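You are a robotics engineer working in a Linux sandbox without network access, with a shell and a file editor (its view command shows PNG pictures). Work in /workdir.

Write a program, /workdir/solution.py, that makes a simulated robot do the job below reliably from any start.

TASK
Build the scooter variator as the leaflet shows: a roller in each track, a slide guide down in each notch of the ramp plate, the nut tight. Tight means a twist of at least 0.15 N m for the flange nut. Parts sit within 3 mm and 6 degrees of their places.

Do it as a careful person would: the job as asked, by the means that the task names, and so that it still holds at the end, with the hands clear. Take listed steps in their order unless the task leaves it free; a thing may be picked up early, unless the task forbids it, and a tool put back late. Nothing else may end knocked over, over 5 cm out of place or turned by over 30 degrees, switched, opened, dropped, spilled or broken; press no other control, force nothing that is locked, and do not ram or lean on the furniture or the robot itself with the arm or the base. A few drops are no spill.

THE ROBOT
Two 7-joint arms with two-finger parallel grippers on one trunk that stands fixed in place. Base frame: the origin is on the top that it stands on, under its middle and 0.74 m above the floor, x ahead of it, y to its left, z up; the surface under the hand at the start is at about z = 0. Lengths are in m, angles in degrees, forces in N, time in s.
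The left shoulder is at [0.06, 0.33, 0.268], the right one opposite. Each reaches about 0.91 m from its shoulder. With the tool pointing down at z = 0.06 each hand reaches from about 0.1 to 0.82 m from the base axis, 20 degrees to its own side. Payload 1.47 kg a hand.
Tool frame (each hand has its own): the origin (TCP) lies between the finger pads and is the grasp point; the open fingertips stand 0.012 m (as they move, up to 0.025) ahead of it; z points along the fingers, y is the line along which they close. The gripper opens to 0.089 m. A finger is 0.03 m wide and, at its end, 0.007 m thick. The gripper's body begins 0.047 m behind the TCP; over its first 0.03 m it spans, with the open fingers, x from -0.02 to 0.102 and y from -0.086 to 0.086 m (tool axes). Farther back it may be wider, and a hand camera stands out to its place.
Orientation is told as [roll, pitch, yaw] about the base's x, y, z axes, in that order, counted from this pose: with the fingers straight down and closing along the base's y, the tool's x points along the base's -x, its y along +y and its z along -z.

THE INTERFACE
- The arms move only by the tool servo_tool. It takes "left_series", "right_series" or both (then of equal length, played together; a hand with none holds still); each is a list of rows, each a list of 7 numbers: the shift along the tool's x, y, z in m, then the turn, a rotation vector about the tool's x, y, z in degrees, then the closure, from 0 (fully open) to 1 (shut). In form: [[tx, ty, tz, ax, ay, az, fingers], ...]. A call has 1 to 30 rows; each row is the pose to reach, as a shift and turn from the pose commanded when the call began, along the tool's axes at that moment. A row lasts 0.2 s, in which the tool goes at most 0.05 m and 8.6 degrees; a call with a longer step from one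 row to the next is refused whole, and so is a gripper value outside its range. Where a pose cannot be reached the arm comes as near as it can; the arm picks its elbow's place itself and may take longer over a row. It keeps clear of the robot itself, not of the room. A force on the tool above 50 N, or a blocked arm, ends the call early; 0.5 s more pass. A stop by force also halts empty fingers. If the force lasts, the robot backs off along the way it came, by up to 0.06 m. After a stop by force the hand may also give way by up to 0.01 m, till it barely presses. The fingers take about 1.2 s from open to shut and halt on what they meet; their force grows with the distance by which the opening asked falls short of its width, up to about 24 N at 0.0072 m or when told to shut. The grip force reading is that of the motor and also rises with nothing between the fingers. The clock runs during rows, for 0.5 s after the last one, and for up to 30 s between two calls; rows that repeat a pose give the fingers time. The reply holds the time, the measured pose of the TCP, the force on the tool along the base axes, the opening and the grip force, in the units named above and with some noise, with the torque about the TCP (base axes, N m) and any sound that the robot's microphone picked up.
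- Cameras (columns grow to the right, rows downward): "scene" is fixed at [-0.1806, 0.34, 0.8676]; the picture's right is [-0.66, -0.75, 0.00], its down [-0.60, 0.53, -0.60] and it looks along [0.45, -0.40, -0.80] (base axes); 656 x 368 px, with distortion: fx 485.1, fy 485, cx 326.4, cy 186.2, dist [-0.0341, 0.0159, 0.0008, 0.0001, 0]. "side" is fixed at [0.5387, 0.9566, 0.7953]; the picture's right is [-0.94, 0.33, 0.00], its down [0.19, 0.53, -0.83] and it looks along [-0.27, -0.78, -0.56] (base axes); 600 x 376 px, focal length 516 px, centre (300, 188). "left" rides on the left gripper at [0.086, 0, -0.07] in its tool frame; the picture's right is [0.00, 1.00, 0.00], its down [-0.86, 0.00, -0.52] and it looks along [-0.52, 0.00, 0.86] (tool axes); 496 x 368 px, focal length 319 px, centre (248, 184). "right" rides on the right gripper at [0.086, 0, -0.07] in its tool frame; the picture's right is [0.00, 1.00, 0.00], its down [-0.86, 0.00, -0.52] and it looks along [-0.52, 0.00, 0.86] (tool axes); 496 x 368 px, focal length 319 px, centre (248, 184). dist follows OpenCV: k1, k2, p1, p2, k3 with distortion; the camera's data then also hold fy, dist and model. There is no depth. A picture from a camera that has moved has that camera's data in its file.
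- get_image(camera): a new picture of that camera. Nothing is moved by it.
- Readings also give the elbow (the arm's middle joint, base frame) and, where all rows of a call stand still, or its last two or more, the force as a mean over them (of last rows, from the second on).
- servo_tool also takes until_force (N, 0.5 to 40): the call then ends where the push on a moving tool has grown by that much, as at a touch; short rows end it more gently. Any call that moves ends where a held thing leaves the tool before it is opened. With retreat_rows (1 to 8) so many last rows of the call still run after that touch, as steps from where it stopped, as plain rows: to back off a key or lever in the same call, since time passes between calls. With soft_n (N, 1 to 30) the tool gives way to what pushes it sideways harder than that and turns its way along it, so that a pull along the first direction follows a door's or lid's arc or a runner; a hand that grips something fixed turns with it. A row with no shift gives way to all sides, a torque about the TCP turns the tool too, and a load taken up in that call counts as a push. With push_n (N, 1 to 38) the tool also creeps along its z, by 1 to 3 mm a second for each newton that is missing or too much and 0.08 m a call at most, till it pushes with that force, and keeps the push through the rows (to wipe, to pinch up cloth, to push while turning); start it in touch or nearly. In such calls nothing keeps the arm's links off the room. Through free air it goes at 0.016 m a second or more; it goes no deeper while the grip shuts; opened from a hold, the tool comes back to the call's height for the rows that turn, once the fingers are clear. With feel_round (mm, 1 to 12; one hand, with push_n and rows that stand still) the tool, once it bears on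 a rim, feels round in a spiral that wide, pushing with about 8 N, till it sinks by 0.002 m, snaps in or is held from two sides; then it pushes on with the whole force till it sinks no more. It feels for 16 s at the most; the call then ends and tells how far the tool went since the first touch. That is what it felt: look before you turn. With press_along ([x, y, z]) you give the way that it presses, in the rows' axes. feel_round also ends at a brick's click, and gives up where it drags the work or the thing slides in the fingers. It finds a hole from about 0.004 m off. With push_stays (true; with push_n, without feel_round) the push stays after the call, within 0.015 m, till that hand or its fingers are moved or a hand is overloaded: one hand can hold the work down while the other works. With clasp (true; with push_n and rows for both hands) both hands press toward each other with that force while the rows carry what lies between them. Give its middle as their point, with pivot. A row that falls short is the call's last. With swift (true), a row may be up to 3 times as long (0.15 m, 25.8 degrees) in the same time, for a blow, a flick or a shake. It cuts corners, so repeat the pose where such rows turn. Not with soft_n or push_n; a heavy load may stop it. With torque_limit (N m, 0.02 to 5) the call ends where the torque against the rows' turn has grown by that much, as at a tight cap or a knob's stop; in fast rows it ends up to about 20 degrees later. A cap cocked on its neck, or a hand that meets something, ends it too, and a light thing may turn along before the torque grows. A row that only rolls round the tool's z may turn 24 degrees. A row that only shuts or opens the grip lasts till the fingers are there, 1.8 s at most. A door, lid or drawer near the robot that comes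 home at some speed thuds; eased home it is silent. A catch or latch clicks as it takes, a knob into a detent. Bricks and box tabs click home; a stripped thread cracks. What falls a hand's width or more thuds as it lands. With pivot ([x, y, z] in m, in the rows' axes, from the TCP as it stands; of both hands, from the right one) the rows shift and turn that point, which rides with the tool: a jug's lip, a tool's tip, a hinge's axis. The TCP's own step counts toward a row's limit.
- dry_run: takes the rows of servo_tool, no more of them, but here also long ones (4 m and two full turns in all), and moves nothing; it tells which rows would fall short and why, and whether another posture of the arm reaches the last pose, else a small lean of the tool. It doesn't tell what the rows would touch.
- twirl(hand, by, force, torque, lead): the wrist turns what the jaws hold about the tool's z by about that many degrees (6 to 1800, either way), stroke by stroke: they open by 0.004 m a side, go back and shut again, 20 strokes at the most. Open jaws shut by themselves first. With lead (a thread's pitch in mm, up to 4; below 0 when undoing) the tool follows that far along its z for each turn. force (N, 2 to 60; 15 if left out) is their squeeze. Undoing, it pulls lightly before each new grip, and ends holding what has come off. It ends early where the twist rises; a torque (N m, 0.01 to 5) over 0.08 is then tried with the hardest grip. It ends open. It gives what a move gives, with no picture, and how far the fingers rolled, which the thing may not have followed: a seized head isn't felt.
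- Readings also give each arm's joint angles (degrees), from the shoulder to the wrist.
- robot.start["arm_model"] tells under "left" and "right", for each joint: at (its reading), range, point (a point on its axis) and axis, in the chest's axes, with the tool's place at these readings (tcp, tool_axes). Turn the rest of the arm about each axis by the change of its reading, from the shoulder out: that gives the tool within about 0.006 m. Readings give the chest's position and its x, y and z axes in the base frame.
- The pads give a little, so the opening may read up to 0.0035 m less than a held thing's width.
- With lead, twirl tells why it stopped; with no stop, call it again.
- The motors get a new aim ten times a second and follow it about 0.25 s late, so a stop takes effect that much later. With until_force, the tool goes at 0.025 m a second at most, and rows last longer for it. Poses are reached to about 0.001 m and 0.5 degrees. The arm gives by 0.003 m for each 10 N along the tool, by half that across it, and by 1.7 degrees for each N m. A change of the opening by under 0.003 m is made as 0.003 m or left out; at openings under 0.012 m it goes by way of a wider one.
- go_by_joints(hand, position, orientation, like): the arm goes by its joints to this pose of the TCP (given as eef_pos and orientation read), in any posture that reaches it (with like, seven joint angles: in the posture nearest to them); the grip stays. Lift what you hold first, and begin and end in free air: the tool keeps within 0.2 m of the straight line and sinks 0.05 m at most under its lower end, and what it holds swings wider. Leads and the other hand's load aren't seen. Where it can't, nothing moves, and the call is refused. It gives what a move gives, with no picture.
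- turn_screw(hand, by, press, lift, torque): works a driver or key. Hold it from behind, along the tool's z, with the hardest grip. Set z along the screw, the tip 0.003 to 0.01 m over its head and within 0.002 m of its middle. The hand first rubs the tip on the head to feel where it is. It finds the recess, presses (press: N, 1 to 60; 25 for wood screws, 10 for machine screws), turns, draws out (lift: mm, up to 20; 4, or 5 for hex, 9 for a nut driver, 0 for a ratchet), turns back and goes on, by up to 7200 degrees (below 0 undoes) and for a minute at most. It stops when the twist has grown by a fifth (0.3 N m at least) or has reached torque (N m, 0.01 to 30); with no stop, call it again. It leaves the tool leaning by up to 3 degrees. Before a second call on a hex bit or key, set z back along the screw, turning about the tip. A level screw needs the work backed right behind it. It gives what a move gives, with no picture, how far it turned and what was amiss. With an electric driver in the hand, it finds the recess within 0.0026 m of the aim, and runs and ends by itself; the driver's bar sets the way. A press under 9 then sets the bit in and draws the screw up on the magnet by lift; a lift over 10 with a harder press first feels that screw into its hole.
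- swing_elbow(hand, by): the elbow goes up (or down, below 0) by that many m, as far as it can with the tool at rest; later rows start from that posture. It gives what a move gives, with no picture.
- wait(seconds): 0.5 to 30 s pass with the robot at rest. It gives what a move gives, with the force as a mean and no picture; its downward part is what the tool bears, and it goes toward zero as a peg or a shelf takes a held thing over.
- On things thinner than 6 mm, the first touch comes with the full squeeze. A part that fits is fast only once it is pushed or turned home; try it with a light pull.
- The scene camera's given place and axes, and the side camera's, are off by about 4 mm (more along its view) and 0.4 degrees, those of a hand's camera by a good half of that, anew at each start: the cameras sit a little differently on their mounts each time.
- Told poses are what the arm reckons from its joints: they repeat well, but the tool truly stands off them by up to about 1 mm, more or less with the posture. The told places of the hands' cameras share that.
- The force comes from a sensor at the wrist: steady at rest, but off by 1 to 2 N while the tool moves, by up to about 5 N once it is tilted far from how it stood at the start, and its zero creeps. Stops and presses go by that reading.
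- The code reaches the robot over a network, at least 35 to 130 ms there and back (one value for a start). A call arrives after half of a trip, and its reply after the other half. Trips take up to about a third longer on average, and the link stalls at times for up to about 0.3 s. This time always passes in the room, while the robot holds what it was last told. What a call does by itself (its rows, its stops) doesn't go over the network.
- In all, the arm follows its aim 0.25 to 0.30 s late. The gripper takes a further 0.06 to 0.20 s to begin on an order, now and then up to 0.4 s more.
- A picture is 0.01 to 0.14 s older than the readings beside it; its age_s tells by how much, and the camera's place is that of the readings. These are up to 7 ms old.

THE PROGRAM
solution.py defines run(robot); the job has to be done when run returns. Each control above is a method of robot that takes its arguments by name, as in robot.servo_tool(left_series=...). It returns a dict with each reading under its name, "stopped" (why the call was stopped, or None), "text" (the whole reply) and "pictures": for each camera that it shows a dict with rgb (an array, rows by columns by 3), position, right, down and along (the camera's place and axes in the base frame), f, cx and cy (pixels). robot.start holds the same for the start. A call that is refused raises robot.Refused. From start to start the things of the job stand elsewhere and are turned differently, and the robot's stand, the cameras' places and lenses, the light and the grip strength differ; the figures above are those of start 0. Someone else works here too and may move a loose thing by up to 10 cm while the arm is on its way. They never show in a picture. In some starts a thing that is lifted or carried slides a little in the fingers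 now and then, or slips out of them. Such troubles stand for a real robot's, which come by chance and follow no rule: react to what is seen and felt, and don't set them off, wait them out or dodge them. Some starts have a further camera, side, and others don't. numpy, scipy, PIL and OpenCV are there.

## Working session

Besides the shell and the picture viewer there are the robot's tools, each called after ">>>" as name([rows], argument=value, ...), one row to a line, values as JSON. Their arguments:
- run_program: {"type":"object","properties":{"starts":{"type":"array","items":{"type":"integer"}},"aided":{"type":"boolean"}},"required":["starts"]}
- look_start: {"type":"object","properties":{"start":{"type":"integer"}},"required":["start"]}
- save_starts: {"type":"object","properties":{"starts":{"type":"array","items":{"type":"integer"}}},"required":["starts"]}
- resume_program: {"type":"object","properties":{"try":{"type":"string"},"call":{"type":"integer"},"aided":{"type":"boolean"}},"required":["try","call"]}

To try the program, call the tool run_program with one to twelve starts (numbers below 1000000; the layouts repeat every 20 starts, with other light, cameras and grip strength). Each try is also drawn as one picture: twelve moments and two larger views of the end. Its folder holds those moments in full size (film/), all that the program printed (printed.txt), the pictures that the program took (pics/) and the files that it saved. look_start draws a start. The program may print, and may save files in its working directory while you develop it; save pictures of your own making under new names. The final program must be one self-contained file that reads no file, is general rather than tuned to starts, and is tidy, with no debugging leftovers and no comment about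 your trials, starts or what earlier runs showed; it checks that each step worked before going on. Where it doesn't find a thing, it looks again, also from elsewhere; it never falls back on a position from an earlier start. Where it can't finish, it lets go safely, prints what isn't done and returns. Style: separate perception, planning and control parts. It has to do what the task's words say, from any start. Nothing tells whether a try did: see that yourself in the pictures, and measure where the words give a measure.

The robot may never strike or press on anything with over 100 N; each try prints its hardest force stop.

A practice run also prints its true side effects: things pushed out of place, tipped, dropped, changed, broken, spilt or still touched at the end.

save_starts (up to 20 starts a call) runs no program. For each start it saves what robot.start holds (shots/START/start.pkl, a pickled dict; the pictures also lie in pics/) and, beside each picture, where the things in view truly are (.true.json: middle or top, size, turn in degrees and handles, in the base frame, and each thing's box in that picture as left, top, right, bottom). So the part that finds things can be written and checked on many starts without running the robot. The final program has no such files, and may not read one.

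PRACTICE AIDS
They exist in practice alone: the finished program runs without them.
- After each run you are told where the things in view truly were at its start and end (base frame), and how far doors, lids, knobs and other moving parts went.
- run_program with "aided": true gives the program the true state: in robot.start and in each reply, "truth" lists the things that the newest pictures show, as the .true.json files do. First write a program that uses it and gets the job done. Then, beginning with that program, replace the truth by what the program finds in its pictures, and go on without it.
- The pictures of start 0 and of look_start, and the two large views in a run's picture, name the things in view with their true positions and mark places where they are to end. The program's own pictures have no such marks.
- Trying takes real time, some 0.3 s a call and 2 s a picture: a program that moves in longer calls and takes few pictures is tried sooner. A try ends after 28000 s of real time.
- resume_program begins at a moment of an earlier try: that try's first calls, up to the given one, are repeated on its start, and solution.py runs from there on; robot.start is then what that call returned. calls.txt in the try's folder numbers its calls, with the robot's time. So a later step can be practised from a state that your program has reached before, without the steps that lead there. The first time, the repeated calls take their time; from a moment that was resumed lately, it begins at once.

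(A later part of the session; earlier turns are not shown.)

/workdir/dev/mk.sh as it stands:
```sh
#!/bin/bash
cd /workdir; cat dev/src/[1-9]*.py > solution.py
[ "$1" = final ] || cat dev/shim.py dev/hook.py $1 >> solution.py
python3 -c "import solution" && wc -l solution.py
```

>>> run_program(starts=[35,36], aided=true)

```text
start 35: the program ran to its end; ended at 875 s after 474 calls; force stops 0; side effects: none; picture: runs/036_start35/film.png
truly, at the start (base frame, m): steel sleeve middle [0.235, 0.012, 0.021], turned 3.0 degrees; roller weight middle [0.31, 0.22, 0.016], turned -6.0 degrees; roller weight middle [0.306, 0.176, 0.016], turned -6.0 degrees; roller weight middle [0.301, 0.132, 0.016], turned -6.0 degrees; roller weight middle [0.367, 0.214, 0.016], turned 174.0 degrees; roller weight middle [0.363, 0.17, 0.016], turned 174.0 degrees; roller weight middle [0.358, 0.126, 0.016], turned 174.0 degrees; ramp plate middle [0.253, -0.265, 0.007], turned -156.0 degrees; slide guide middle [0.124, 0.005, 0.009], turned 67.0 degrees; slide guide middle [0.423, 0.097, 0.009], turned 123.0 degrees; slide guide middle [0.418, 0.25, 0.009], turned 81.0 degrees; flange nut middle [0.409, -0.187, 0.006], turned -64.0 degrees; roller board middle [0.334, 0.173, 0.004], turned -96.0 degrees; leaflet middle [0.593, -0.041, 0.133], turned -86.0 degrees; new brake pad middle [0.395, 0.556, 0.031], turned -90.0 degrees
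truly, at the end (base frame, m): steel sleeve middle [0.355, -0.01, 0.029], turned 47.0 degrees; roller weight middle [0.379, -0.024, 0.04], turned -30.0 degrees; roller weight middle [0.331, -0.024, 0.04], turned 30.0 degrees; roller weight middle [0.331, 0.004, 0.04], turned 149.0 degrees; roller weight middle [0.355, 0.018, 0.04], turned 90.0 degrees; roller weight middle [0.355, -0.038, 0.04], turned -90.0 degrees; roller weight middle [0.379, 0.003, 0.04], turned -150.0 degrees; ramp plate middle [0.355, -0.01, 0.057], turned 180.0 degrees; slide guide middle [0.376, -0.046, 0.053], turned -61.0 degrees; slide guide middle [0.376, 0.026, 0.053], turned 60.0 degrees; slide guide middle [0.313, -0.01, 0.053], turned -180.0 degrees; flange nut middle [0.355, -0.01, 0.07], turned -167.0 degrees; new brake pad middle [0.395, 0.556, 0.031], turned -90.0 degrees; roller board middle [0.334, 0.173, 0.004], turned -96.0 degrees; pad pin middle [0.275, 0.596, 0.016], turned -88.0 degrees; pad stand middle [0.395, 0.58, 0.01], turned -90.0 degrees
Setback: a ramp plate doesn't sit in its place.
Setback: the flange nut slipped out of the fingers.
The variator is built and its nut is tight.

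start 36: the program ran to its end; ended at 843 s after 463 calls; force stops 0; side effects: none; picture: runs/036_start36/film.png
truly, at the start (base frame, m): steel sleeve middle [0.194, 0.146, 0.021], turned 73.0 degrees; roller weight middle [0.321, 0.258, 0.016], turned -8.0 degrees; roller weight middle [0.315, 0.214, 0.016], turned -8.0 degrees; roller weight middle [0.308, 0.171, 0.016], turned -8.0 degrees; roller weight middle [0.378, 0.249, 0.016], turned 172.0 degrees; roller weight middle [0.371, 0.206, 0.016], turned 172.0 degrees; roller weight middle [0.365, 0.162, 0.016], turned 172.0 degrees; ramp plate middle [0.371, -0.301, 0.007], turned -130.0 degrees; slide guide middle [0.355, -0.193, 0.009], turned -101.0 degrees; slide guide middle [0.475, 0.202, 0.009], turned 101.0 degrees; slide guide middle [0.209, -0.085, 0.009], turned 152.0 degrees; flange nut middle [0.259, -0.137, 0.006], turned 79.0 degrees; roller board middle [0.343, 0.21, 0.004], turned -98.0 degrees; new brake pad middle [0.395, 0.556, 0.031], turned -90.0 degrees; leaflet middle [0.611, 0.082, 0.133], turned -87.0 degrees; pad stand middle [0.395, 0.58, 0.01], turned -90.0 degrees
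truly, at the end (base frame, m): steel sleeve middle [0.355, -0.01, 0.029], turned 107.0 degrees; roller weight middle [0.331, 0.003, 0.04], turned -30.0 degrees; roller weight middle [0.355, 0.018, 0.04], turned -90.0 degrees; roller weight middle [0.379, 0.004, 0.04], turned 30.0 degrees; roller weight middle [0.379, -0.024, 0.04], turned -29.0 degrees; roller weight middle [0.355, -0.038, 0.04], turned 90.0 degrees; roller weight middle [0.331, -0.024, 0.04], turned 30.0 degrees; ramp plate middle [0.355, -0.009, 0.057], turned -60.0 degrees; slide guide middle [0.313, -0.01, 0.053], turned -180.0 degrees; slide guide middle [0.376, 0.026, 0.053], turned 60.0 degrees; slide guide middle [0.376, -0.046, 0.053], turned -60.0 degrees; flange nut middle [0.355, -0.01, 0.07], turned -45.0 degrees; roller board middle [0.343, 0.21, 0.004], turned -99.0 degrees; new brake pad middle [0.395, 0.556, 0.031], turned -90.0 degrees; pad pin middle [0.275, 0.596, 0.016], turned -88.0 degrees; pad stand middle [0.395, 0.58, 0.01], turned -90.0 degrees
Setback: a ramp plate doesn't sit in its place.
Setback: the slide guide isn't where it was seen.
The variator is built and its nut is tight.
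```

```bash
cd /workdir; cat dev/ev.sh dev/lg.sh; python3 dev/rep.py 036; dev/ev.sh 036_start35 | tail -40; echo; dev/ev.sh 036_start36 | tail -40
```

```text
#!/bin/bash
grep -n "DROP\|PRINT\|# stray\|# turn" /workdir/runs/$1*/log.txt | sed -e 's/   # //' -e 's/PRINT Setback: //' -e 's/np.float64//' -e 's/, /,/g' | cut -c1-${2:-110}
#!/bin/bash
# lg.sh run from to : compact log
grep -n "" /workdir/runs/$1*/log.txt | sed -n "$2,$3p" | grep -v "# off" | sed -e 's/J\[[^]]*\]//' -e 's/t=[0-9.]* //' -e "s/{'until_force': \([0-9]*\)}/uf\1/" -e 's/, /,/g' -e 's/  */ /g' | cut -c1-${4:-150}
036_start35 cal 0.45 0.59 0.56 | loc sle0.45 rol0.56 pla0.60 gui0.47 nut0.40 | held sle1:0.47/0.1 rol6:0.54/1.0 pla1:0.66/0.7 gui3:0.40/0.9 nut1:0.59/0.3 | seat sle0.16/0.8 rol0.48/0.9 pla0.43/0.7 gui0.50/0.5 nut0.04/2.9 | flips 2 F 4
     399:a ramp plate doesn't sit in its place. 657:the flange nut slipped out of the fingers.
036_start36 cal 0.39 0.57 0.58 | loc sle0.53 rol0.51 pla0.71 gui0.25 nut0.73 | held sle1:0.58/0.4 rol6:0.61/0.9 pla1:0.75/0.6 gui3:0.48/0.8 nut1:0.66/0.2 | seat sle0.19/0.6 rol0.38/1.2 pla0.50/0.9 gui0.08/2.6 nut0.59/0.2 | flips 1 F 4
     401:a ramp plate doesn't sit in its place. 467:the slide guide isn't where it was seen.
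399:a ramp plate doesn't sit in its place.
507:turn ('right','[132.1,3.3,31.0] [-169.8,35.0,29.9]',(0.013),0.006,0)
657:the flange nut slipped out of the fingers.
736:PRINT The variator is built and its nut is tight.

401:a ramp plate doesn't sit in its place.
467:the slide guide isn't where it was seen.
511:turn ('left','[476.0,122.1,31.7] [-106.8,109.0,32.5]',(0.016),0.006,89)
726:PRINT The variator is built and its nut is tight.
```

```bash
cd /workdir && dev/lg.sh 036_start36 396 530 170; echo; dev/lg.sh 036_start35 640 736 170
```

```text
396:241 go_by r [0.3547,-0.0104,0.1348] [0.3,0.1,-87.5] F[0.2,-0.2,-0.3] w=0.0328 
397:242 picture 66 right look_into_pulley
398:243 go_by r [0.3548,-0.0104,0.1347] [-0.1,0.1,-177.7] F[0.2,-0.4,-0.4] w=0.0328 
399:244 picture 67 right look_into_pulley
400: # seated ramp plate d[0.4,0.5,0.0] r[-0.0,0.4,3.5] 0.53
401: # PRINT Setback: a ramp plate doesn't sit in its place.
402:245 go_by r [0.3296,-0.3603,0.3199] [-0.5,-0.1,110.2] F[0.3,-0.3,-0.6] w=0.0328 
403:246 go_by l [0.3301,0.3201,0.32] [-0.2,0.0,89.7] F[0.1,0.1,0.3] w=0.0208 
404:247 servo l [0.3301,0.32,0.3197] [-0.1,0.0,89.8] F[0.3,0.1,0.4] w=0.0888 
405:248 picture 68 left look_over_table
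406:249 go_by l [0.2796,0.13,0.3198] [0.1,0.2,-0.1] F[0.3,0.2,0.4] w=0.0888 
407:250 picture 69 left look_over_table
408:251 go_by l [0.2396,0.1698,0.32] [0.0,0.2,-149.9] F[0.1,-0.1,0.3] w=0.0888 
409:252 picture 70 left look_over_table
410:253 go_by l [0.3299,0.3613,0.32] [0.0,-0.4,-110.1] F[0.0,0.1,0.5] w=0.0888 
411:254 picture 71 left look_over_table
412:255 go_by r [0.3301,-0.3201,0.3194] [0.1,0.0,-90.1] F[0.3,-0.3,-0.2] w=0.0328 
413:256 servo r [0.3301,-0.3202,0.3199] [0.1,0.0,-90.1] F[0.2,-0.3,-0.4] w=0.0888 
414:257 picture 72 right look_over_table
415:258 go_by r [0.2801,-0.1293,0.3203] [0.1,0.0,0.1] F[0.3,-0.5,-0.4] w=0.0888 
416:259 picture 73 right look_over_table
417:260 go_by r [0.2403,-0.1705,0.3198] [-0.1,0.1,149.8] F[0.2,-0.3,-0.3] w=0.0888 
418:261 picture 74 right look_over_table
419:262 go_by r [0.3303,-0.361,0.3203] [0.1,0.1,110.0] F[0.3,-0.3,-0.3] w=0.0888 
420:263 picture 75 right look_over_table
421:264 go_by r [0.3549,-0.0099,0.1351] [0.3,0.0,92.3] F[0.2,-0.3,-0.1] w=0.0888 
422:265 picture 76 right look_into_pulley
423:266 go_by r [0.3549,-0.0104,0.1347] [-0.1,-0.1,-177.8] F[0.2,-0.1,-0.3] w=0.0888 
424:267 picture 77 right look_into_pulley
425:268 go_by r [0.3544,-0.0104,0.1353] [-0.2,-0.1,-87.7] F[0.2,-0.3,-0.4] w=0.0888 
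426:269 picture 78 right look_into_pulley
427:270 go_by r [0.355,-0.0106,0.1351] [-0.1,0.0,2.5] F[0.2,-0.4,-0.3] w=0.0888 
428:271 picture 79 right look_into_pulley
429: # seated ramp plate d[0.5,0.4,-0.1] r[-0.0,0.2,3.6] 0.56
430: # loose [('flange',[259,-138,7],0.54),('slide ',[355,-194,9],0.59),('slide ',[475,202,9],0.64),('slide ',[208,-85,9],0.49)]
431: # seated ramp plate d[0.5,0.4,-0.1] r[-0.0,0.2,3.6] 0.56
432:272 go_by r [0.3551,-0.0098,0.117] [-0.1,0.1,3.9] F[0.3,-0.4,-0.3] w=0.0888 
433:273 servo r [0.3552,-0.0098,0.117] [-0.1,0.1,3.9] F[0.3,-0.4,-0.3] w=0.0399 
434:274 servo r [0.3554,-0.0097,0.1087] [-0.1,0.1,3.9] F[0.2,-0.3,-0.3] w=0.0399 uf8 
436:275 servo r [0.3552,-0.0102,0.0957] [-0.2,0.1,3.9] F[0.0,-0.4,-0.2] w=0.0399 
438:276 servo r [0.3555,-0.0098,0.0801] [-0.1,0.1,3.9] F[0.2,-0.3,-0.3] w=0.0399 uf6 
440:277 servo r [0.3555,-0.0099,0.0801] [-0.1,0.1,3.9] F[0.2,-0.3,-0.2] w=0.0279 
441:278 picture 80 right square
442: # seated ramp plate d[0.7,0.2,-0.2] r[-0.0,0.6,3.6] 0.52
443:279 servo r [0.3554,-0.0097,0.0801] [-0.1,0.1,0.2] F[-0.4,-0.8,0.6] w=0.0279 
445:280 picture 81 right square
446: # seated ramp plate d[0.7,0.4,-0.3] r[-0.1,0.5,-0.1] 0.5
447:281 servo r [0.3554,-0.0097,0.0801] [-0.1,0.1,0.2] F[0.3,-0.2,-0.1] w=0.0336 
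448:282 servo r [0.3554,-0.01,0.1346] [-0.1,0.1,0.2] F[0.2,-0.4,-0.4] w=0.0336 
450:283 go_by r [0.3547,-0.0109,0.1347] [-0.1,0.1,2.2] F[0.4,-0.5,-0.3] w=0.0336 
451:284 picture 82 right look_into_pulley
452:285 go_by r [0.3548,-0.0101,0.1344] [-0.2,0.0,-87.5] F[0.4,-0.2,-0.4] w=0.0336 
453:286 picture 83 right look_into_pulley
454: # seated ramp plate d[0.3,0.1,0.2] r[0.0,0.3,-0.2] 0.53
455:287 go_by r [0.3297,-0.3606,0.3198] [-0.2,-0.1,110.0] F[0.2,-0.3,-0.4] w=0.0336 
456:288 go_by l [0.475,0.2022,0.115] [-0.2,0.1,-149.9] F[0.0,-0.2,0.1] w=0.0888 
457:289 servo l [0.475,0.2023,0.115] [-0.1,0.2,-149.9] F[0.3,-0.2,0.0] w=0.0275 
458:290 picture 84 left examine slide guide
459: # locate slide guide [474.5,201.8,8.5] [0.0,0.0,100.4] 0.64
460: # settle slide guide 0.66
461:291 go_by l [0.4746,0.2017,0.1227] [0.0,0.2,-79.3] F[0.4,-0.2,0.4] w=0.0275 
462:292 servo l [0.4746,0.2022,0.0623] [0.0,0.2,-79.4] F[0.3,-0.2,0.4] w=0.0275 uf8 
464:293 picture 85 left examine slide guide
465: # locate slide guide [474.4,201.9,8.3] [0.8,-1.1,100.3] 0.25
466: # settle slide guide 0.01
467: # PRINT Setback: the slide guide isn't where it was seen.
468:294 servo l [0.4748,0.2015,0.1155] [0.0,0.1,-79.4] F[0.2,0.0,0.3] w=0.0275 
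470:295 go_by l [0.3302,0.3202,0.3201] [0.1,0.2,90.1] F[0.2,0.1,-0.1] w=0.0275 
471:296 servo l [0.3303,0.3201,0.32] [0.1,0.2,90.0] F[0.0,-0.2,0.2] w=0.0888 
472:297 picture 86 left look_over_table
473:298 go_by l [0.2799,0.1294,0.3204] [0.1,0.1,-0.2] F[0.3,0.1,0.2] w=0.0888 
474:299 picture 87 left look_over_table
475:300 go_by l [0.2393,0.1702,0.3199] [0.0,0.2,-150.2] F[0.3,-0.1,0.2] w=0.0888 
476:301 picture 88 left look_over_table
477:302 go_by l [0.3301,0.3602,0.3205] [0.1,0.1,-109.9] F[0.2,-0.1,0.5] w=0.0888 
478:303 picture 89 left look_over_table
479:304 go_by r [0.33,-0.3197,0.3196] [0.1,0.0,-89.9] F[0.3,-0.4,-0.3] w=0.0336 
480:305 servo r [0.33,-0.3197,0.3195] [0.1,0.0,-89.9] F[0.3,-0.3,-0.3] w=0.0884 
481:306 picture 90 right look_over_table
482:307 go_by r [0.2798,-0.1296,0.3198] [0.1,0.0,0.3] F[0.3,-0.3,-0.2] w=0.0884 
483:308 picture 91 right look_over_table
484:309 go_by r [0.2401,-0.17,0.3201] [0.0,0.1,150.1] F[0.3,-0.2,-0.4] w=0.0884 
485:310 picture 92 right look_over_table
486:311 go_by r [0.3305,-0.3605,0.3197] [0.1,0.1,110.1] F[0.0,0.0,-0.4] w=0.0884 
487:312 picture 93 right look_over_table
488:313 go_by r [0.3548,-0.0092,0.1348] [0.1,0.2,92.4] F[0.0,-0.2,-0.2] w=0.0884 
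489:314 picture 94 right look_into_pulley
490:315 go_by r [0.3543,-0.0099,0.1348] [0.1,0.1,-177.7] F[0.2,-0.2,-0.2] w=0.0884 
491:316 picture 95 right look_into_pulley
492:317 go_by r [0.3546,-0.01,0.1352] [0.1,0.2,-87.7] F[0.2,-0.1,-0.3] w=0.0884 
493:318 picture 96 right look_into_pulley
494:319 go_by r [0.3554,-0.0105,0.1349] [0.1,-0.1,2.2] F[0.2,-0.4,-0.5] w=0.0884 
495:320 picture 97 right look_into_pulley
496: # seated slide guide d[-0.6,2.5,-0.0] r[0.1,0.2,1.0] 0.08
497: # seated slide guide d[-0.7,-2.0,-1.0] r[-0.0,0.5,1.1] 0.08
498: # seated slide guide d[1.1,-0.6,-0.3] r[0.3,0.5,0.2] 0.08
499: # seated ramp plate d[0.5,0.4,-0.3] r[0.0,0.2,-0.1] 0.56
500: # loose [('flange',[259,-138,7],0.52),('slide ',[355,-195,9],0.58),('slide ',[476,133,7],0.62),('slide ',[208,-84,9],0.47)]
501:321 go_by r [0.3301,-0.3597,0.3201] [0.0,0.1,110.0] F[0.2,-0.2,-0.5] w=0.0884 
502:322 go_by l [0.4759,0.1324,0.1149] [-0.1,-0.1,-119.8] F[-0.1,-0.2,0.4] w=0.0888 
503:323 servo l [0.4762,0.1331,0.115] [0.0,-0.1,-119.9] F[0.4,-0.1,0.2] w=0.0279 
504:324 picture 98 left examine slide guide
505: # locate slide guide [476.1,133.9,6.5] [69.5,-69.2,69.5] 0.5
506: # settle slide guide 0.48
507:325 go_by l [0.4761,0.1345,0.1145] [-0.1,-0.1,-60.0] F[0.2,0.0,0.5] w=0.0279 
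508:326 picture 99 left examine slide guide
509: # locate slide guide [476.3,133.9,7.0] [67.8,-68.7,69.0] 0.51
510: # settle slide guide 0.55
511: # turn ('left','[476.0,122.1,31.7] [-106.8,109.0,32.5]',np.float64(0.016),0.006,89)
512:327 go_by l [0.4759,0.1218,0.1181] [0.1,-33.9,88.9] F[0.1,-0.4,0.4] w=0.0279 
513:328 servo l [0.476,0.1223,0.1183] [0.0,-33.9,89.1] F[0.3,-0.7,0.5] w=0.0279 
514:329 servo l [0.4764,0.1224,0.0625] [0.1,-33.9,89.1] F[0.3,-0.6,0.4] w=0.0279 uf8 
516:330 servo l [0.4757,0.1225,0.0501] [0.0,-33.9,89.1] F[0.3,-0.7,0.4] w=0.0279 
518:331 servo l [0.4758,0.1223,0.0313] [0.0,-33.9,89.0] F[0.4,-0.6,0.6] w=0.0279 uf6 
520:332 servo l [0.4758,0.1223,0.0313] [0.0,-33.9,89.0] F[0.3,-0.6,0.9] w=0.016 
521:333 picture 100 left take slide guide
522: # grip slide guide [ 3.9 0. 26.6] d[0.5,0.2,0.0] r[-0.0,-0.0,0.0] 0.51
523:334 servo l [0.476,0.1221,0.0518] [0.0,-33.9,89.0] F[0.4,-0.5,0.4] w=0.016 uf15 
525:335 servo l [0.4759,0.1223,0.1184] [0.0,-33.9,89.0] F[0.3,-0.5,0.5] w=0.016 
527:336 go_by l [0.4404,0.222,0.0984] [20.1,-22.1,87.6] F[0.4,-0.6,0.6] w=0.016 
528:337 go_by l [0.4008,0.2842,0.0892] [29.1,-3.4,95.1] F[0.4,-0.4,0.6] w=0.016 
529:338 go_by l [0.3738,0.3208,0.0886] [29.0,18.2,106.4] F[0.3,-0.3,0.3] w=0.016 
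530:339 go_by l [0.3652,0.3532,0.0958] [20.9,39.1,116.5] F[0.3,0.2,0.0] w=0.016 

640:412 go_by r [0.4092,-0.1878,0.1158] [0.0,-0.1,-154.6] F[-0.2,0.0,-0.2] w=0.0312 
641:413 servo r [0.409,-0.1883,0.0572] [0.0,-0.1,-154.7] F[-0.6,0.0,-0.1] w=0.0312 uf8 
643:414 picture 110 right examine flange nut
644: # locate flange nut [409.3,-187.4,7.2] [-0.2,1.5,-4.3] 0.53
645: # settle flange nut 0.6
646:415 servo r [0.4085,-0.1873,0.0441] [0.0,0.0,-155.2] F[-0.5,-0.1,-0.4] w=0.0312 
648:416 servo r [0.4085,-0.1875,0.0296] [0.0,0.0,-155.2] F[-0.4,-0.1,-0.2] w=0.0312 uf6 
650:417 servo r [0.4084,-0.1875,0.0297] [0.0,0.0,-155.2] F[-0.4,0.0,0.2] w=0.0192 
651:418 picture 111 right take flange nut
652: # grip flange nut [ 0.2 0. 23.7] d[0.0,-0.1,0.0] r[-0.0,0.0,0.0] 0.67
653:419 servo r [0.4084,-0.1875,0.0492] [0.0,0.0,-155.2] F[-0.3,0.0,-0.6] w=0.0192 uf15 
655:420 servo r [0.4079,-0.1879,0.116] [0.0,0.0,-155.2] F[-0.5,0.2,-0.4] w=0.0 stopped in row 4 (right hand): the held thing left the tool; the commanded pose is now the 
657: # PRINT Setback: the flange nut slipped out of the fingers.
658:421 go_by r [0.33,-0.3603,0.3198] [0.1,-0.2,109.8] F[-0.3,-0.1,-0.2] w=0.0 
659:422 go_by l [0.33,0.3199,0.3198] [0.1,0.1,90.0] F[0.8,-1.0,0.4] w=0.0224 
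660:423 servo l [0.33,0.32,0.3195] [0.1,0.1,90.1] F[0.9,-1.0,0.1] w=0.0888 
661:424 picture 112 left look_over_table
662:425 go_by l [0.2802,0.1299,0.3202] [0.1,0.3,-0.3] F[0.5,-0.9,-0.1] w=0.0888 
663:426 picture 113 left look_over_table
664:427 go_by l [0.2403,0.1696,0.3197] [0.0,0.2,-150.1] F[0.7,-1.1,0.2] w=0.0888 
665:428 picture 114 left look_over_table
666:429 go_by l [0.3305,0.3605,0.3199] [-0.2,-0.2,-109.9] F[1.1,-1.4,0.1] w=0.0888 
667:430 picture 115 left look_over_table
668:431 go_by r [0.3299,-0.3204,0.3199] [0.1,-0.2,-90.1] F[-0.6,-0.4,-0.2] w=0.0 
669:432 servo r [0.33,-0.3204,0.3197] [0.1,-0.2,-90.1] F[-0.4,-0.4,-0.3] w=0.0888 
670:433 picture 116 right look_over_table
671:434 go_by r [0.2796,-0.1298,0.3201] [-0.1,0.1,-0.1] F[-0.2,-0.1,-0.2] w=0.0888 
672:435 picture 117 right look_over_table
673:436 go_by r [0.2395,-0.1704,0.3198] [0.0,0.1,150.1] F[-0.3,-0.2,-0.1] w=0.0888 
674:437 picture 118 right look_over_table
675:438 go_by r [0.3302,-0.3609,0.3198] [-0.1,0.0,110.0] F[-0.6,-0.2,-0.1] w=0.0888 
676:439 picture 119 right look_over_table
677:440 go_by r [0.3548,-0.0098,0.1348] [0.2,0.1,92.5] F[-0.2,0.0,-0.3] w=0.0888 
678:441 picture 120 right look_into_pulley
679:442 go_by r [0.355,-0.0102,0.1348] [0.2,0.0,-177.8] F[-0.4,-0.1,-0.2] w=0.0888 
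680:443 picture 121 right look_into_pulley
681:444 go_by r [0.3551,-0.0101,0.1353] [-0.1,-0.2,-87.6] F[-0.5,0.0,-0.2] w=0.0888 
682:445 picture 122 right look_into_pulley
683:446 go_by r [0.355,-0.0098,0.1349] [-0.1,-0.2,2.4] F[-0.6,0.0,-0.3] w=0.0888 
684:447 picture 123 right look_into_pulley
685: # seated slide guide d[-0.1,-0.1,-0.1] r[0.3,-0.3,0.4] 0.51
686: # seated slide guide d[0.1,-0.1,0.0] r[0.8,0.3,0.5] 0.5
687: # seated slide guide d[0.2,0.3,-0.1] r[-0.4,0.0,-0.4] 0.62
688: # loose [('flange',[411,-187,7],0.56)]
689: # seated flange nut d[0.4,0.1,-2.2] r[-0.4,-1.3,45.9] 0.07
690: # seated flange nut d[0.0,1.5,-0.8] r[1.0,-0.4,-1.2] 0.06
691: # seated flange nut d[0.0,2.7,-0.9] r[0.0,0.2,-0.6] 0.05
692: # seated flange nut d[1.9,2.2,-0.4] r[-0.4,-0.1,-3.7] 0.04
693:448 go_by r [0.4106,-0.1868,0.1151] [-0.2,0.2,-90.2] F[-0.6,0.0,-0.4] w=0.0888 
694:449 servo r [0.4104,-0.1869,0.1148] [-0.2,0.1,-90.1] F[-0.6,0.0,-0.3] w=0.0304 
695:450 picture 124 right examine flange nut
696: # locate flange nut [409.2,-186.8,6.0] [0.0,0.0,-5.9] 0.7
697: # settle flange nut 0.68
698:451 go_by r [0.4088,-0.187,0.1161] [0.0,-0.1,-95.5] F[-0.6,0.1,-0.6] w=0.0304 
699:452 servo r [0.4093,-0.187,0.057] [0.0,-0.1,-95.6] F[-0.4,-0.3,-0.3] w=0.0304 uf8 
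701:453 picture 125 right examine flange nut
702: # locate flange nut [409.2,-186.4,7.4] [-0.3,0.9,-5.9] 0.67
703: # settle flange nut 0.66
704:454 servo r [0.4092,-0.1868,0.0439] [0.0,0.0,-95.1] F[-0.3,0.0,-0.2] w=0.0304 
706:455 servo r [0.4093,-0.1871,0.0296] [0.0,0.0,-95.1] F[-0.5,-0.2,0.1] w=0.0304 uf6 
708:456 servo r [0.4092,-0.1871,0.0296] [0.0,0.0,-95.1] F[-0.6,-0.2,-0.1] w=0.0189 
709:457 picture 126 right take flange nut
710: # grip flange nut [-0.3 0. 23.6] d[-0.2,0.1,0.0] r[-0.0,-0.0,-0.0] 0.7
711:458 servo r [0.4093,-0.1867,0.0497] [0.1,0.0,-95.1] F[-0.5,-0.2,-0.3] w=0.0189 uf15 
713:459 servo r [0.4087,-0.1875,0.1167] [0.0,-0.1,-95.1] F[-0.3,0.0,-0.7] w=0.0189 
715:460 go_by r [0.3555,-0.0097,0.129] [0.0,-0.1,-149.7] F[-0.4,-0.3,-0.5] w=0.0189 
716:461 servo r [0.3553,-0.0097,0.1166] [0.0,-0.1,-150.2] F[-0.3,-0.1,-0.3] w=0.0189 
718:462 picture 127 right line_up
719: # held flange nut [-0.5 0.1 23.6] d[-0.0,0.3,-0.1] r[-0.0,-0.0,-0.0] 0.59
720:463 servo r [0.3554,-0.0098,0.108] [0.0,-0.1,-150.2] F[-0.4,-0.4,-0.3] w=0.0189 uf8 
722:464 servo r [0.3553,-0.0098,0.1008] [0.0,-0.2,-150.2] F[-0.4,-0.2,0.2] w=0.0189 uf4 stopped in row 6 (right hand): the force on the tool changed by as much as was ask
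724:465 twirl r [0.3551,-0.0098,0.0967] [0.5,-0.1,79.7] F[-0.3,-0.1,-0.2] w=0.0293 {'by': 1080,'force': 15,'torque': 0.3,'lead': 1.25} 1030.0 
725:466 twirl r [0.3552,-0.0092,0.0934] [0.2,-1.0,79.3] F[-0.6,0.0,-0.1] w=0.0293 {'by': 1080,'force': 15,'torque': 0.3,'lead': 1.25} 1080.0 
726:467 twirl r [0.3549,-0.0106,0.0918] [0.7,1.0,-81.2] F[-0.7,0.0,-0.3] w=0.03 {'by': 1080,'force': 15,'torque': 0.3,'lead': 1.25} 382.0 the twist at the wrist rose to t
727:468 servo r [0.3549,-0.0106,0.0918] [0.7,1.0,-81.2] F[-0.4,-0.3,-0.3] w=0.036 
728:469 servo r [0.3548,-0.0105,0.1354] [0.8,1.0,-81.2] F[-0.6,-0.3,-0.4] w=0.036 
730:470 go_by r [0.3553,-0.0099,0.1353] [0.1,0.1,-87.9] F[-0.5,-0.3,-0.3] w=0.036 
731:471 picture 128 right look_into_pulley
732:472 go_by r [0.3555,-0.0106,0.1349] [0.1,0.1,-177.9] F[-0.4,-0.2,-0.3] w=0.036 
733:473 picture 129 right look_into_pulley
734: # seated flange nut d[-0.2,0.2,0.4] r[0.0,0.9,12.8] 0.48
735:474 go_by r [0.3302,-0.359,0.3201] [0.1,0.0,110.2] F[-0.5,-0.2,-0.2] w=0.036 
736: # PRINT The variator is built and its nut is tight.
```

View /workdir/runs/036_start36/film.png

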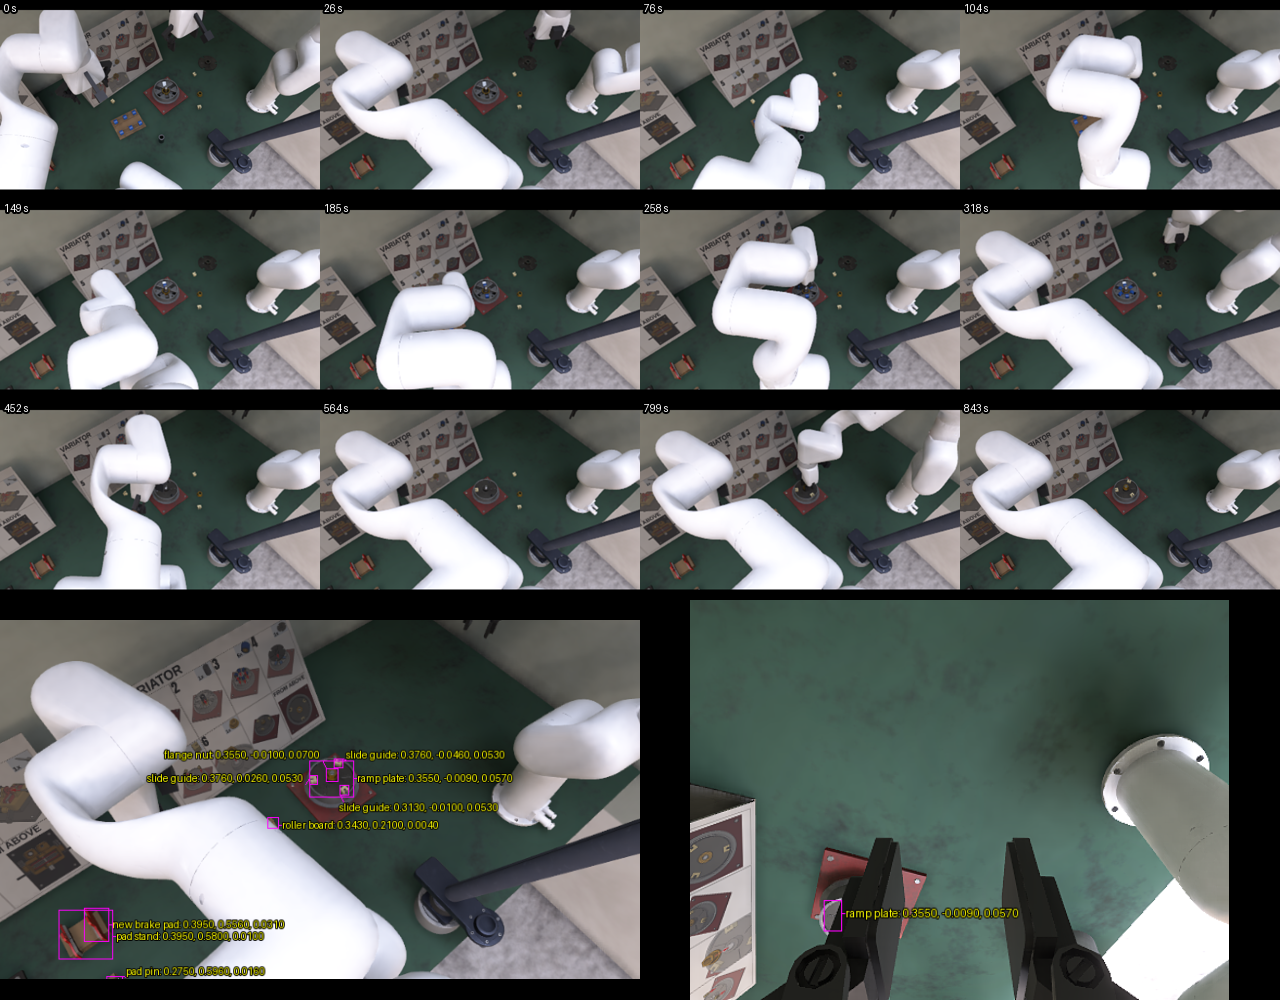

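```bash
cd /workdir && cat dev/drops.py; echo ------; cat dev/drops2.py; dev/mk.sh dev/drops.py
```

```text
# deliberate drops, to exercise the recovery
PLAN={'sleeve':['pulley'],'roller':['pulley',None,None,None,None,'pulley'],'ramp plate':['path'],'slide guide':['table','pulley',None,'table',None,'path'],'flange nut':['table','pulley']}
_lower=Job.lower
def _dropping(self,arm,seating):
    kind=arm.held.kind; mode=PLAN[kind.name].pop(0) if PLAN[kind.name] else None
    if mode:
        rng=np.random.default_rng(int(arm.reading['t']*10)); r=arm.robot; goal=arm.chain.pose(seating.joints)
        if mode=='pulley':
            arm.travel(goal,seating.joints); arm.move(Pose(goal.p+np.r_[rng.uniform(-.015,.015,2),0.012],goal.R))
            if kind in (NUT,SLEEVE): arm.move(Pose(goal.p+0.028*heading(rng.uniform(0,360))+0.012*UP,goal.R))
        if mode=='path': arm.move(Pose(arm.aim.p+unit((goal.p-arm.aim.p)*[1,1,0])*0.03,arm.aim.R))
        r.f.write(f'   # DROP {kind.name} {mode} {arm.pose.p}\n')
        v=rng.normal(0,0.006 if mode!='pulley' else 0.002,2); c=1-(arm.width+0.02)/0.089; tw=rng.normal(0,3)
        r.servo_tool(**{arm.hand+'_series':[[v[0]*i,v[1]*i,0,0,tw*i,0,c] for i in (1,2,3)]})
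        arm.reading=r.servo_tool(**{arm.hand+'_series':[[0,0,0,0,0,0,1]]}); arm.aim=arm.pose
        arm.check_hold()
    _lower(self,arm,seating)
Job.lower=_dropping
------

# deliberate drops of the steel parts over the pulley
PLAN={'sleeve':['pulley'],'ramp plate':['pulley','pulley']}
_lower=Job.lower
def _dropping(self,arm,seating):
    kind=arm.held.kind; mode=PLAN[kind.name].pop(0) if PLAN[kind.name] else None
    if mode:
        rng=np.random.default_rng(int(arm.reading['t']*10)); r=arm.robot; goal=arm.chain.pose(seating.joints)
        arm.travel(goal,seating.joints); arm.move(Pose(goal.p+rng.uniform(0.01,0.055)*heading(rng.uniform(0,360))+0.012*UP,goal.R))
        r.f.write(f'   # DROP {kind.name} {mode} {arm.pose.p-goal.p}\n')
        c=1-(arm.width+0.02)/0.089
        r.servo_tool(**{arm.hand+'_series':[[0,0,0,0,0,0,c] for i in (1,2,3)]})
        arm.move(arm.aim.raised(0.03))
        arm.reading=r.servo_tool(**{arm.hand+'_series':[[0,0,0,0,0,0,1]]}); arm.aim=arm.pose
        arm.check_hold()
    _lower(self,arm,seating)
Job.lower=_dropping
KINDS=(SLEEVE,PLATE); PATIENCE=6
1832 solution.py
```

>>> run_program(starts=[37,38], aided=true)

```text
start 37: the program ran to its end; ended at 2827 s after 1457 calls; force stops 0; side effects: calliper leaflet was pushed out of place; picture: runs/037_start37/film.png
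truly, at the start (base frame, m): steel sleeve middle [0.291, 0.176, 0.021], turned -173.0 degrees; roller weight middle [0.379, 0.243, 0.016], turned -10.0 degrees; roller weight middle [0.371, 0.199, 0.016], turned -10.0 degrees; roller weight middle [0.364, 0.156, 0.016], turned -10.0 degrees; roller weight middle [0.435, 0.233, 0.016], turned 170.0 degrees; roller weight middle [0.428, 0.19, 0.016], turned 170.0 degrees; roller weight middle [0.42, 0.147, 0.016], turned 170.0 degrees; ramp plate middle [0.295, -0.234, 0.007], turned -110.0 degrees; slide guide middle [0.247, 0.091, 0.009], turned 138.0 degrees; slide guide middle [0.448, -0.1, 0.009], turned -3.0 degrees; slide guide middle [0.482, 0.067, 0.009], turned 108.0 degrees; flange nut middle [0.191, 0.09, 0.006], turned 47.0 degrees; roller board middle [0.399, 0.195, 0.004], turned -100.0 degrees; leaflet middle [0.618, -0.002, 0.133], turned -87.0 degrees; new brake pad middle [0.395, 0.556, 0.031], turned -90.0 degrees; pad stand middle [0.395, 0.58, 0.01], turned -90.0 degrees
truly, at the end (base frame, m): steel sleeve middle [0.355, -0.01, 0.029], turned -75.0 degrees; roller weight middle [0.355, -0.038, 0.04], turned -91.0 degrees; roller weight middle [0.356, 0.018, 0.04], turned -90.0 degrees; roller weight middle [0.331, -0.024, 0.04], turned -148.0 degrees; roller weight middle [0.379, -0.024, 0.04], turned 149.0 degrees; roller weight middle [0.379, 0.004, 0.04], turned 30.0 degrees; roller weight middle [0.331, 0.004, 0.04], turned -29.0 degrees; ramp plate middle [0.355, -0.01, 0.057], turned -60.0 degrees; slide guide middle [0.314, -0.01, 0.053], turned -180.0 degrees; slide guide middle [0.404, -0.436, 0.008], turned -38.0 degrees; slide guide middle [0.376, 0.026, 0.053], turned 60.0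 degrees; flange nut middle [0.191, 0.09, 0.006], turned 47.0 degrees; new brake pad middle [0.395, 0.556, 0.031], turned -90.0 degrees; roller board middle [0.399, 0.195, 0.004], turned -100.0 degrees; pad pin middle [0.275, 0.596, 0.016], turned -88.0 degrees; pad stand middle [0.395, 0.58, 0.01], turned -90.0 degrees
Setback: the sleeve slipped out of the fingers.
Setback: the roller slipped out of the fingers.
Setback: the roller slipped out of the fingers.
Setback: the roller doesn't go down into its place.
Setback: the ramp plate slipped out of the fingers.
Setback: the slide guide slipped out of the fingers.
Setback: the slide guide slipped out of the fingers.
Setback: stopped (right hand): the held thing left the tool; the commanded pose is now the measured one.
Setback: stopped (left hand): the held thing left the tool; the commanded pose is now the measured one.
Setback: the slide guide isn't where it was seen.
Setback: the slide guide slipped out of the fingers.
Setback: the slide guide isn't where it was seen.
Setback: the fingers missed the slide guide.
Setback: the slide guide isn't where it was seen.
Setback: the slide guide isn't where it was seen.
Setback: the slide guide isn't where it was seen.
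Setback: the slide guide isn't where it was seen.
Setback: the slide guide isn't where it was seen.
Setback: no hand can take the slide guide.
Not done: 1 x slide guide, 1 x flange nut.

start 38: the program ran to its end; ended at 335 s after 179 calls; force stops 0; side effects: none; picture: runs/037_start38/film.png
truly, at the start (base frame, m): steel sleeve middle [0.361, 0.22, 0.021], turned -35.0 degrees; roller weight middle [0.165, 0.269, 0.016], turned 14.0 degrees; roller weight middle [0.176, 0.226, 0.016], turned 14.0 degrees; roller weight middle [0.186, 0.183, 0.016], turned 14.0 degrees; roller weight middle [0.221, 0.282, 0.016], turned -166.0 degrees; roller weight middle [0.231, 0.24, 0.016], turned -166.0 degrees; roller weight middle [0.242, 0.197, 0.016], turned -166.0 degrees; ramp plate middle [0.38, -0.127, 0.007], turned -106.0 degrees; slide guide middle [0.509, 0.401, 0.009], turned 10.0 degrees; slide guide middle [0.488, 0.353, 0.009], turned -174.0 degrees; slide guide middle [0.425, 0.342, 0.009], turned 119.0 degrees; flange nut middle [0.285, -0.072, 0.006], turned 88.0 degrees; leaflet middle [0.609, 0.086, 0.133], turned -92.0 degrees; new brake pad middle [0.395, 0.656, 0.031], turned -90.0 degrees; pad pin middle [0.275, 0.696, 0.016], turned -88.0 degrees; pad stand middle [0.395, 0.68, 0.01], turned -90.0 degrees
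truly, at the end (base frame, m): steel sleeve middle [0.361, 0.22, 0.021], turned -35.0 degrees; roller weight middle [0.165, 0.269, 0.016], turned 14.0 degrees; roller weight middle [0.176, 0.226, 0.016], turned 14.0 degrees; roller weight middle [0.186, 0.183, 0.016], turned 14.0 degrees; roller weight middle [0.221, 0.282, 0.016], turned -166.0 degrees; roller weight middle [0.231, 0.24, 0.016], turned -166.0 degrees; roller weight middle [0.242, 0.197, 0.016], turned -166.0 degrees; ramp plate middle [0.38, -0.127, 0.007], turned -106.0 degrees; slide guide middle [0.509, 0.401, 0.009], turned 10.0 degrees; slide guide middle [0.488, 0.353, 0.009], turned -174.0 degrees; slide guide middle [0.425, 0.342, 0.009], turned 119.0 degrees; flange nut middle [0.285, -0.072, 0.006], turned 88.0 degrees; roller board middle [0.203, 0.233, 0.004], turned -76.0 degrees; new brake pad middle [0.395, 0.656, 0.031], turned -90.0 degrees; pad pin middle [0.275, 0.696, 0.016], turned -88.0 degrees
Setback: stopped (right hand): the arm was blocked (forearm on something outside); the commanded pose is now the measured one.
Setback: stopped (right hand): the arm was blocked (forearm on something outside); the commanded pose is now the measured one.
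Setback: stopped (right hand): the arm was blocked (forearm on something outside); the commanded pose is now the measured one.
Setback: stopped (right hand): the arm was blocked (forearm on something outside); the commanded pose is now the measured one.
Setback: stopped (right hand): the arm was blocked (forearm on something outside); the commanded pose is now the measured one.
Setback: stopped (right hand): the arm was blocked (forearm on something outside); the commanded pose is now the measured one.
Setback: stopped (right hand): the arm was blocked (forearm on something outside); the commanded pose is now the measured one.
Setback: stopped (right hand): the arm was blocked (forearm on something outside); the commanded pose is now the measured one.
Not done: 1 x sleeve, 6 x roller, 1 x ramp plate, 3 x slide guide, 1 x flange nut.
```

```bash
cd /workdir && grep -n "" runs/037_start38/log.txt | sed -n 1,60p | cut -c1-260
```

```text
1:1 t=4.6 go_by r [0.3297, -0.36, 0.3196] [-0.2, 0.1, 110.1] F[0.2, 0.0, 0.1] w=0.0887 J[-6, -41, 0, 137, 0, 84, 64]   
2:2 t=9.8 go_by l [0.3299, 0.3196, 0.32] [-0.1, -0.2, 90.1] F[-0.1, -0.1, 0.0] w=0.0887 J[3, -41, -1, 137, -1, 84, -87]   
3:3 picture 1 left look_over_table
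4:4 t=11.8 go_by l [0.2797, 0.129, 0.3202] [0.0, 0.1, -0.3] F[-0.1, 0.0, -0.1] w=0.0887 J[43, -36, 0, 133, 0, 82, -138]   
5:5 picture 2 left look_over_table
6:6 t=16.8 go_by l [0.2406, 0.1697, 0.3202] [0.0, 0.2, -150.1] F[0.2, 0.0, -0.1] w=0.0887 J[39, -48, 2, 140, 1, 87, 70]   
7:7 picture 3 left look_over_table
8:8 t=18.7 go_by l [0.3299, 0.3602, 0.3201] [0.1, -0.2, -110.1] F[-0.3, -0.2, 0.1] w=0.0887 J[-6, -41, 0, 137, 0, 84, 64]   
9:9 picture 4 left look_over_table
10:10 t=22.6 go_by r [0.3299, -0.32, 0.3203] [0.1, 0.1, -90.1] F[0.0, 0.0, -0.2] w=0.0887 J[4, -42, -1, 137, -1, 84, -87]   
11:11 picture 5 right look_over_table
12:12 t=24.6 go_by r [0.2798, -0.1299, 0.3202] [-0.1, 0.2, 0.2] F[0.1, 0.0, -0.1] w=0.0887 J[43, -36, 0, 133, 0, 82, -138]   
13:13 picture 6 right look_over_table
14:14 t=30.0 go_by r [0.2429, -0.1651, 0.3176] [0.5, -0.3, 169.5] F[0.2, 0.1, -0.4] w=0.0887 J[36, -46, 4, 140, 3, 87, 49]   stopped (right hand): the arm was blocked (forearm on something outside); the commanded pose is now the measured one
15:   # PRINT Setback: stopped (right hand): the arm was blocked (forearm on something outside); the commanded pose is now the measured one.
16:15 t=31.8 go_by r [0.3297, -0.3606, 0.32] [-0.1, -0.2, 110.1] F[0.3, -0.2, -0.1] w=0.0887 J[-6, -41, -1, 137, 0, 84, 64]   
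17:16 t=35.5 go_by l [0.3301, 0.32, 0.3197] [0.0, -0.1, 89.9] F[0.1, 0.3, 0.3] w=0.0887 J[4, -41, -1, 137, -1, 84, -87]   
18:17 picture 7 left look_over_table
19:18 t=37.4 go_by l [0.2796, 0.1295, 0.3199] [0.2, -0.1, -0.3] F[-0.3, 0.0, 0.0] w=0.0887 J[43, -36, 0, 134, 0, 82, -138]   
20:19 picture 8 left look_over_table
21:20 t=42.4 go_by l [0.2399, 0.1699, 0.3195] [0.0, 0.1, -150.1] F[0.0, -0.1, 0.0] w=0.0887 J[39, -48, 2, 140, 1, 87, 70]   
22:21 picture 9 left look_over_table
23:22 t=44.4 go_by l [0.3301, 0.3609, 0.32] [0.2, -0.2, -110.0] F[0.0, -0.2, 0.0] w=0.0887 J[-6, -41, -1, 137, 0, 84, 64]   
24:23 picture 10 left look_over_table
25:24 t=48.2 go_by r [0.3298, -0.32, 0.3199] [0.1, -0.1, -90.0] F[-0.1, -0.3, 0.1] w=0.0887 J[4, -42, -1, 137, -1, 84, -87]   
26:25 picture 11 right look_over_table
27:26 t=50.2 go_by r [0.2792, -0.1296, 0.3203] [-0.1, 0.1, 0.2] F[0.3, -0.2, -0.6] w=0.0887 J[43, -36, 0, 133, 0, 82, -138]   
28:27 picture 12 right look_over_table
29:28 t=55.8 go_by r [0.2426, -0.1661, 0.3184] [0.6, -0.2, 165.1] F[0.3, 0.1, 0.0] w=0.0887 J[36, -46, 4, 140, 2, 87, 54]   stopped (right hand): the arm was blocked (forearm on something outside); the commanded pose is now the measured one
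30:   # PRINT Setback: stopped (right hand): the arm was blocked (forearm on something outside); the commanded pose is now the measured one.
31:29 t=57.5 go_by r [0.33, -0.3603, 0.3202] [0.0, -0.2, 109.9] F[0.2, -0.1, 0.0] w=0.0887 J[-6, -41, 0, 137, 0, 84, 64]   
32:30 t=61.2 go_by l [0.3298, 0.3199, 0.3196] [0.0, 0.0, 90.0] F[-0.3, 0.2, 0.0] w=0.0887 J[4, -41, -1, 137, -1, 84, -87]   
33:31 picture 13 left look_over_table
34:32 t=63.1 go_by l [0.2799, 0.1294, 0.3201] [0.1, 0.2, -0.3] F[-0.1, -0.1, -0.2] w=0.0887 J[43, -36, 0, 133, 0, 82, -138]   
35:33 picture 14 left look_over_table
36:34 t=68.2 go_by l [0.2403, 0.1706, 0.32] [0.0, 0.1, -149.8] F[0.0, -0.3, -0.1] w=0.0887 J[39, -48, 2, 140, 1, 88, 70]   
37:35 picture 15 left look_over_table
38:36 t=70.0 go_by l [0.3304, 0.3606, 0.3198] [0.0, -0.3, -110.0] F[-0.4, 0.3, -0.4] w=0.0887 J[-6, -41, 0, 137, 0, 84, 64]   
39:37 picture 16 left look_over_table
40:38 t=73.2 go_by l [0.3001, 0.42, 0.3197] [0.0, 0.0, 150.0] F[-0.2, 0.0, 0.1] w=0.0887 J[-19, -44, -1, 138, -1, 86, -50]   
41:39 picture 17 left look_over_table
42:40 t=75.3 go_by l [0.2794, 0.0995, 0.2999] [-0.1, 0.0, 60.1] F[0.1, -0.1, 0.1] w=0.0887 J[46, -32, 0, 134, 0, 77, -74]   
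43:41 picture 18 left look_over_table
44:42 t=81.0 go_by l [0.3299, 0.1002, 0.32] [-0.1, -0.1, -49.9] F[-0.1, 0.0, 0.3] w=0.0887 J[36, -24, 3, 125, 1, 79, 169]   
45:43 picture 19 left look_over_table
46:44 t=82.6 go_by l [0.3593, 0.3009, 0.3198] [0.1, 0.1, -19.8] F[0.1, -0.2, -0.1] w=0.0887 J[3, -35, 2, 133, 1, 82, 165]   
47:45 picture 20 left look_over_table
48:46 t=87.7 go_by l [0.2597, 0.4999, 0.3196] [0.2, 0.0, 175.0] F[0.1, -0.2, 0.2] w=0.0887 J[-41, -43, 1, 138, 0, 85, -46]   
49:47 picture 21 left look_over_table
50:48 t=90.8 go_by l [0.33, 0.3603, 0.3197] [-0.1, 0.2, -110.2] F[-0.3, 0.1, 0.1] w=0.0887 J[-6, -41, 0, 137, 0, 84, 64]   
51:49 t=94.5 go_by r [0.3302, -0.3203, 0.3199] [0.1, 0.0, -90.0] F[0.3, 0.1, 0.2] w=0.0887 J[4, -41, -1, 137, -1, 84, -87]   
52:50 picture 22 right look_over_table
53:51 t=96.4 go_by r [0.2803, -0.1292, 0.3199] [-0.1, 0.2, 0.0] F[0.2, -0.5, -0.3] w=0.0887 J[43, -35, 0, 133, 0, 82, -138]   
54:52 picture 23 right look_over_table
55:53 t=101.7 go_by r [0.2418, -0.1659, 0.3172] [0.7, 0.0, 164.7] F[0.2, -0.2, -0.1] w=0.0887 J[36, -46, 4, 140, 2, 87, 54]   stopped (right hand): the arm was blocked (forearm on something outside); the commanded pose is now the measured one
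56:   # PRINT Setback: stopped (right hand): the arm was blocked (forearm on something outside); the commanded pose is now the measured one.
57:54 t=103.5 go_by r [0.3299, -0.3605, 0.3199] [0.1, 0.0, 110.1] F[0.3, -0.3, -0.4] w=0.0887 J[-6, -41, 0, 137, 0, 84, 64]   
58:55 t=107.2 go_by l [0.3301, 0.3198, 0.3196] [-0.1, 0.0, 90.0] F[-0.4, 0.0, 0.0] w=0.0887 J[4, -42, -1, 137, -1, 84, -87]   
59:56 picture 24 left look_over_table
60:57 t=109.3 go_by l [0.2797, 0.1297, 0.3197] [0.0, 0.0, -0.2] F[-0.2, 0.4, 0.0] w=0.0887 J[43, -36, 0, 134, 0, 82, -138]   
```

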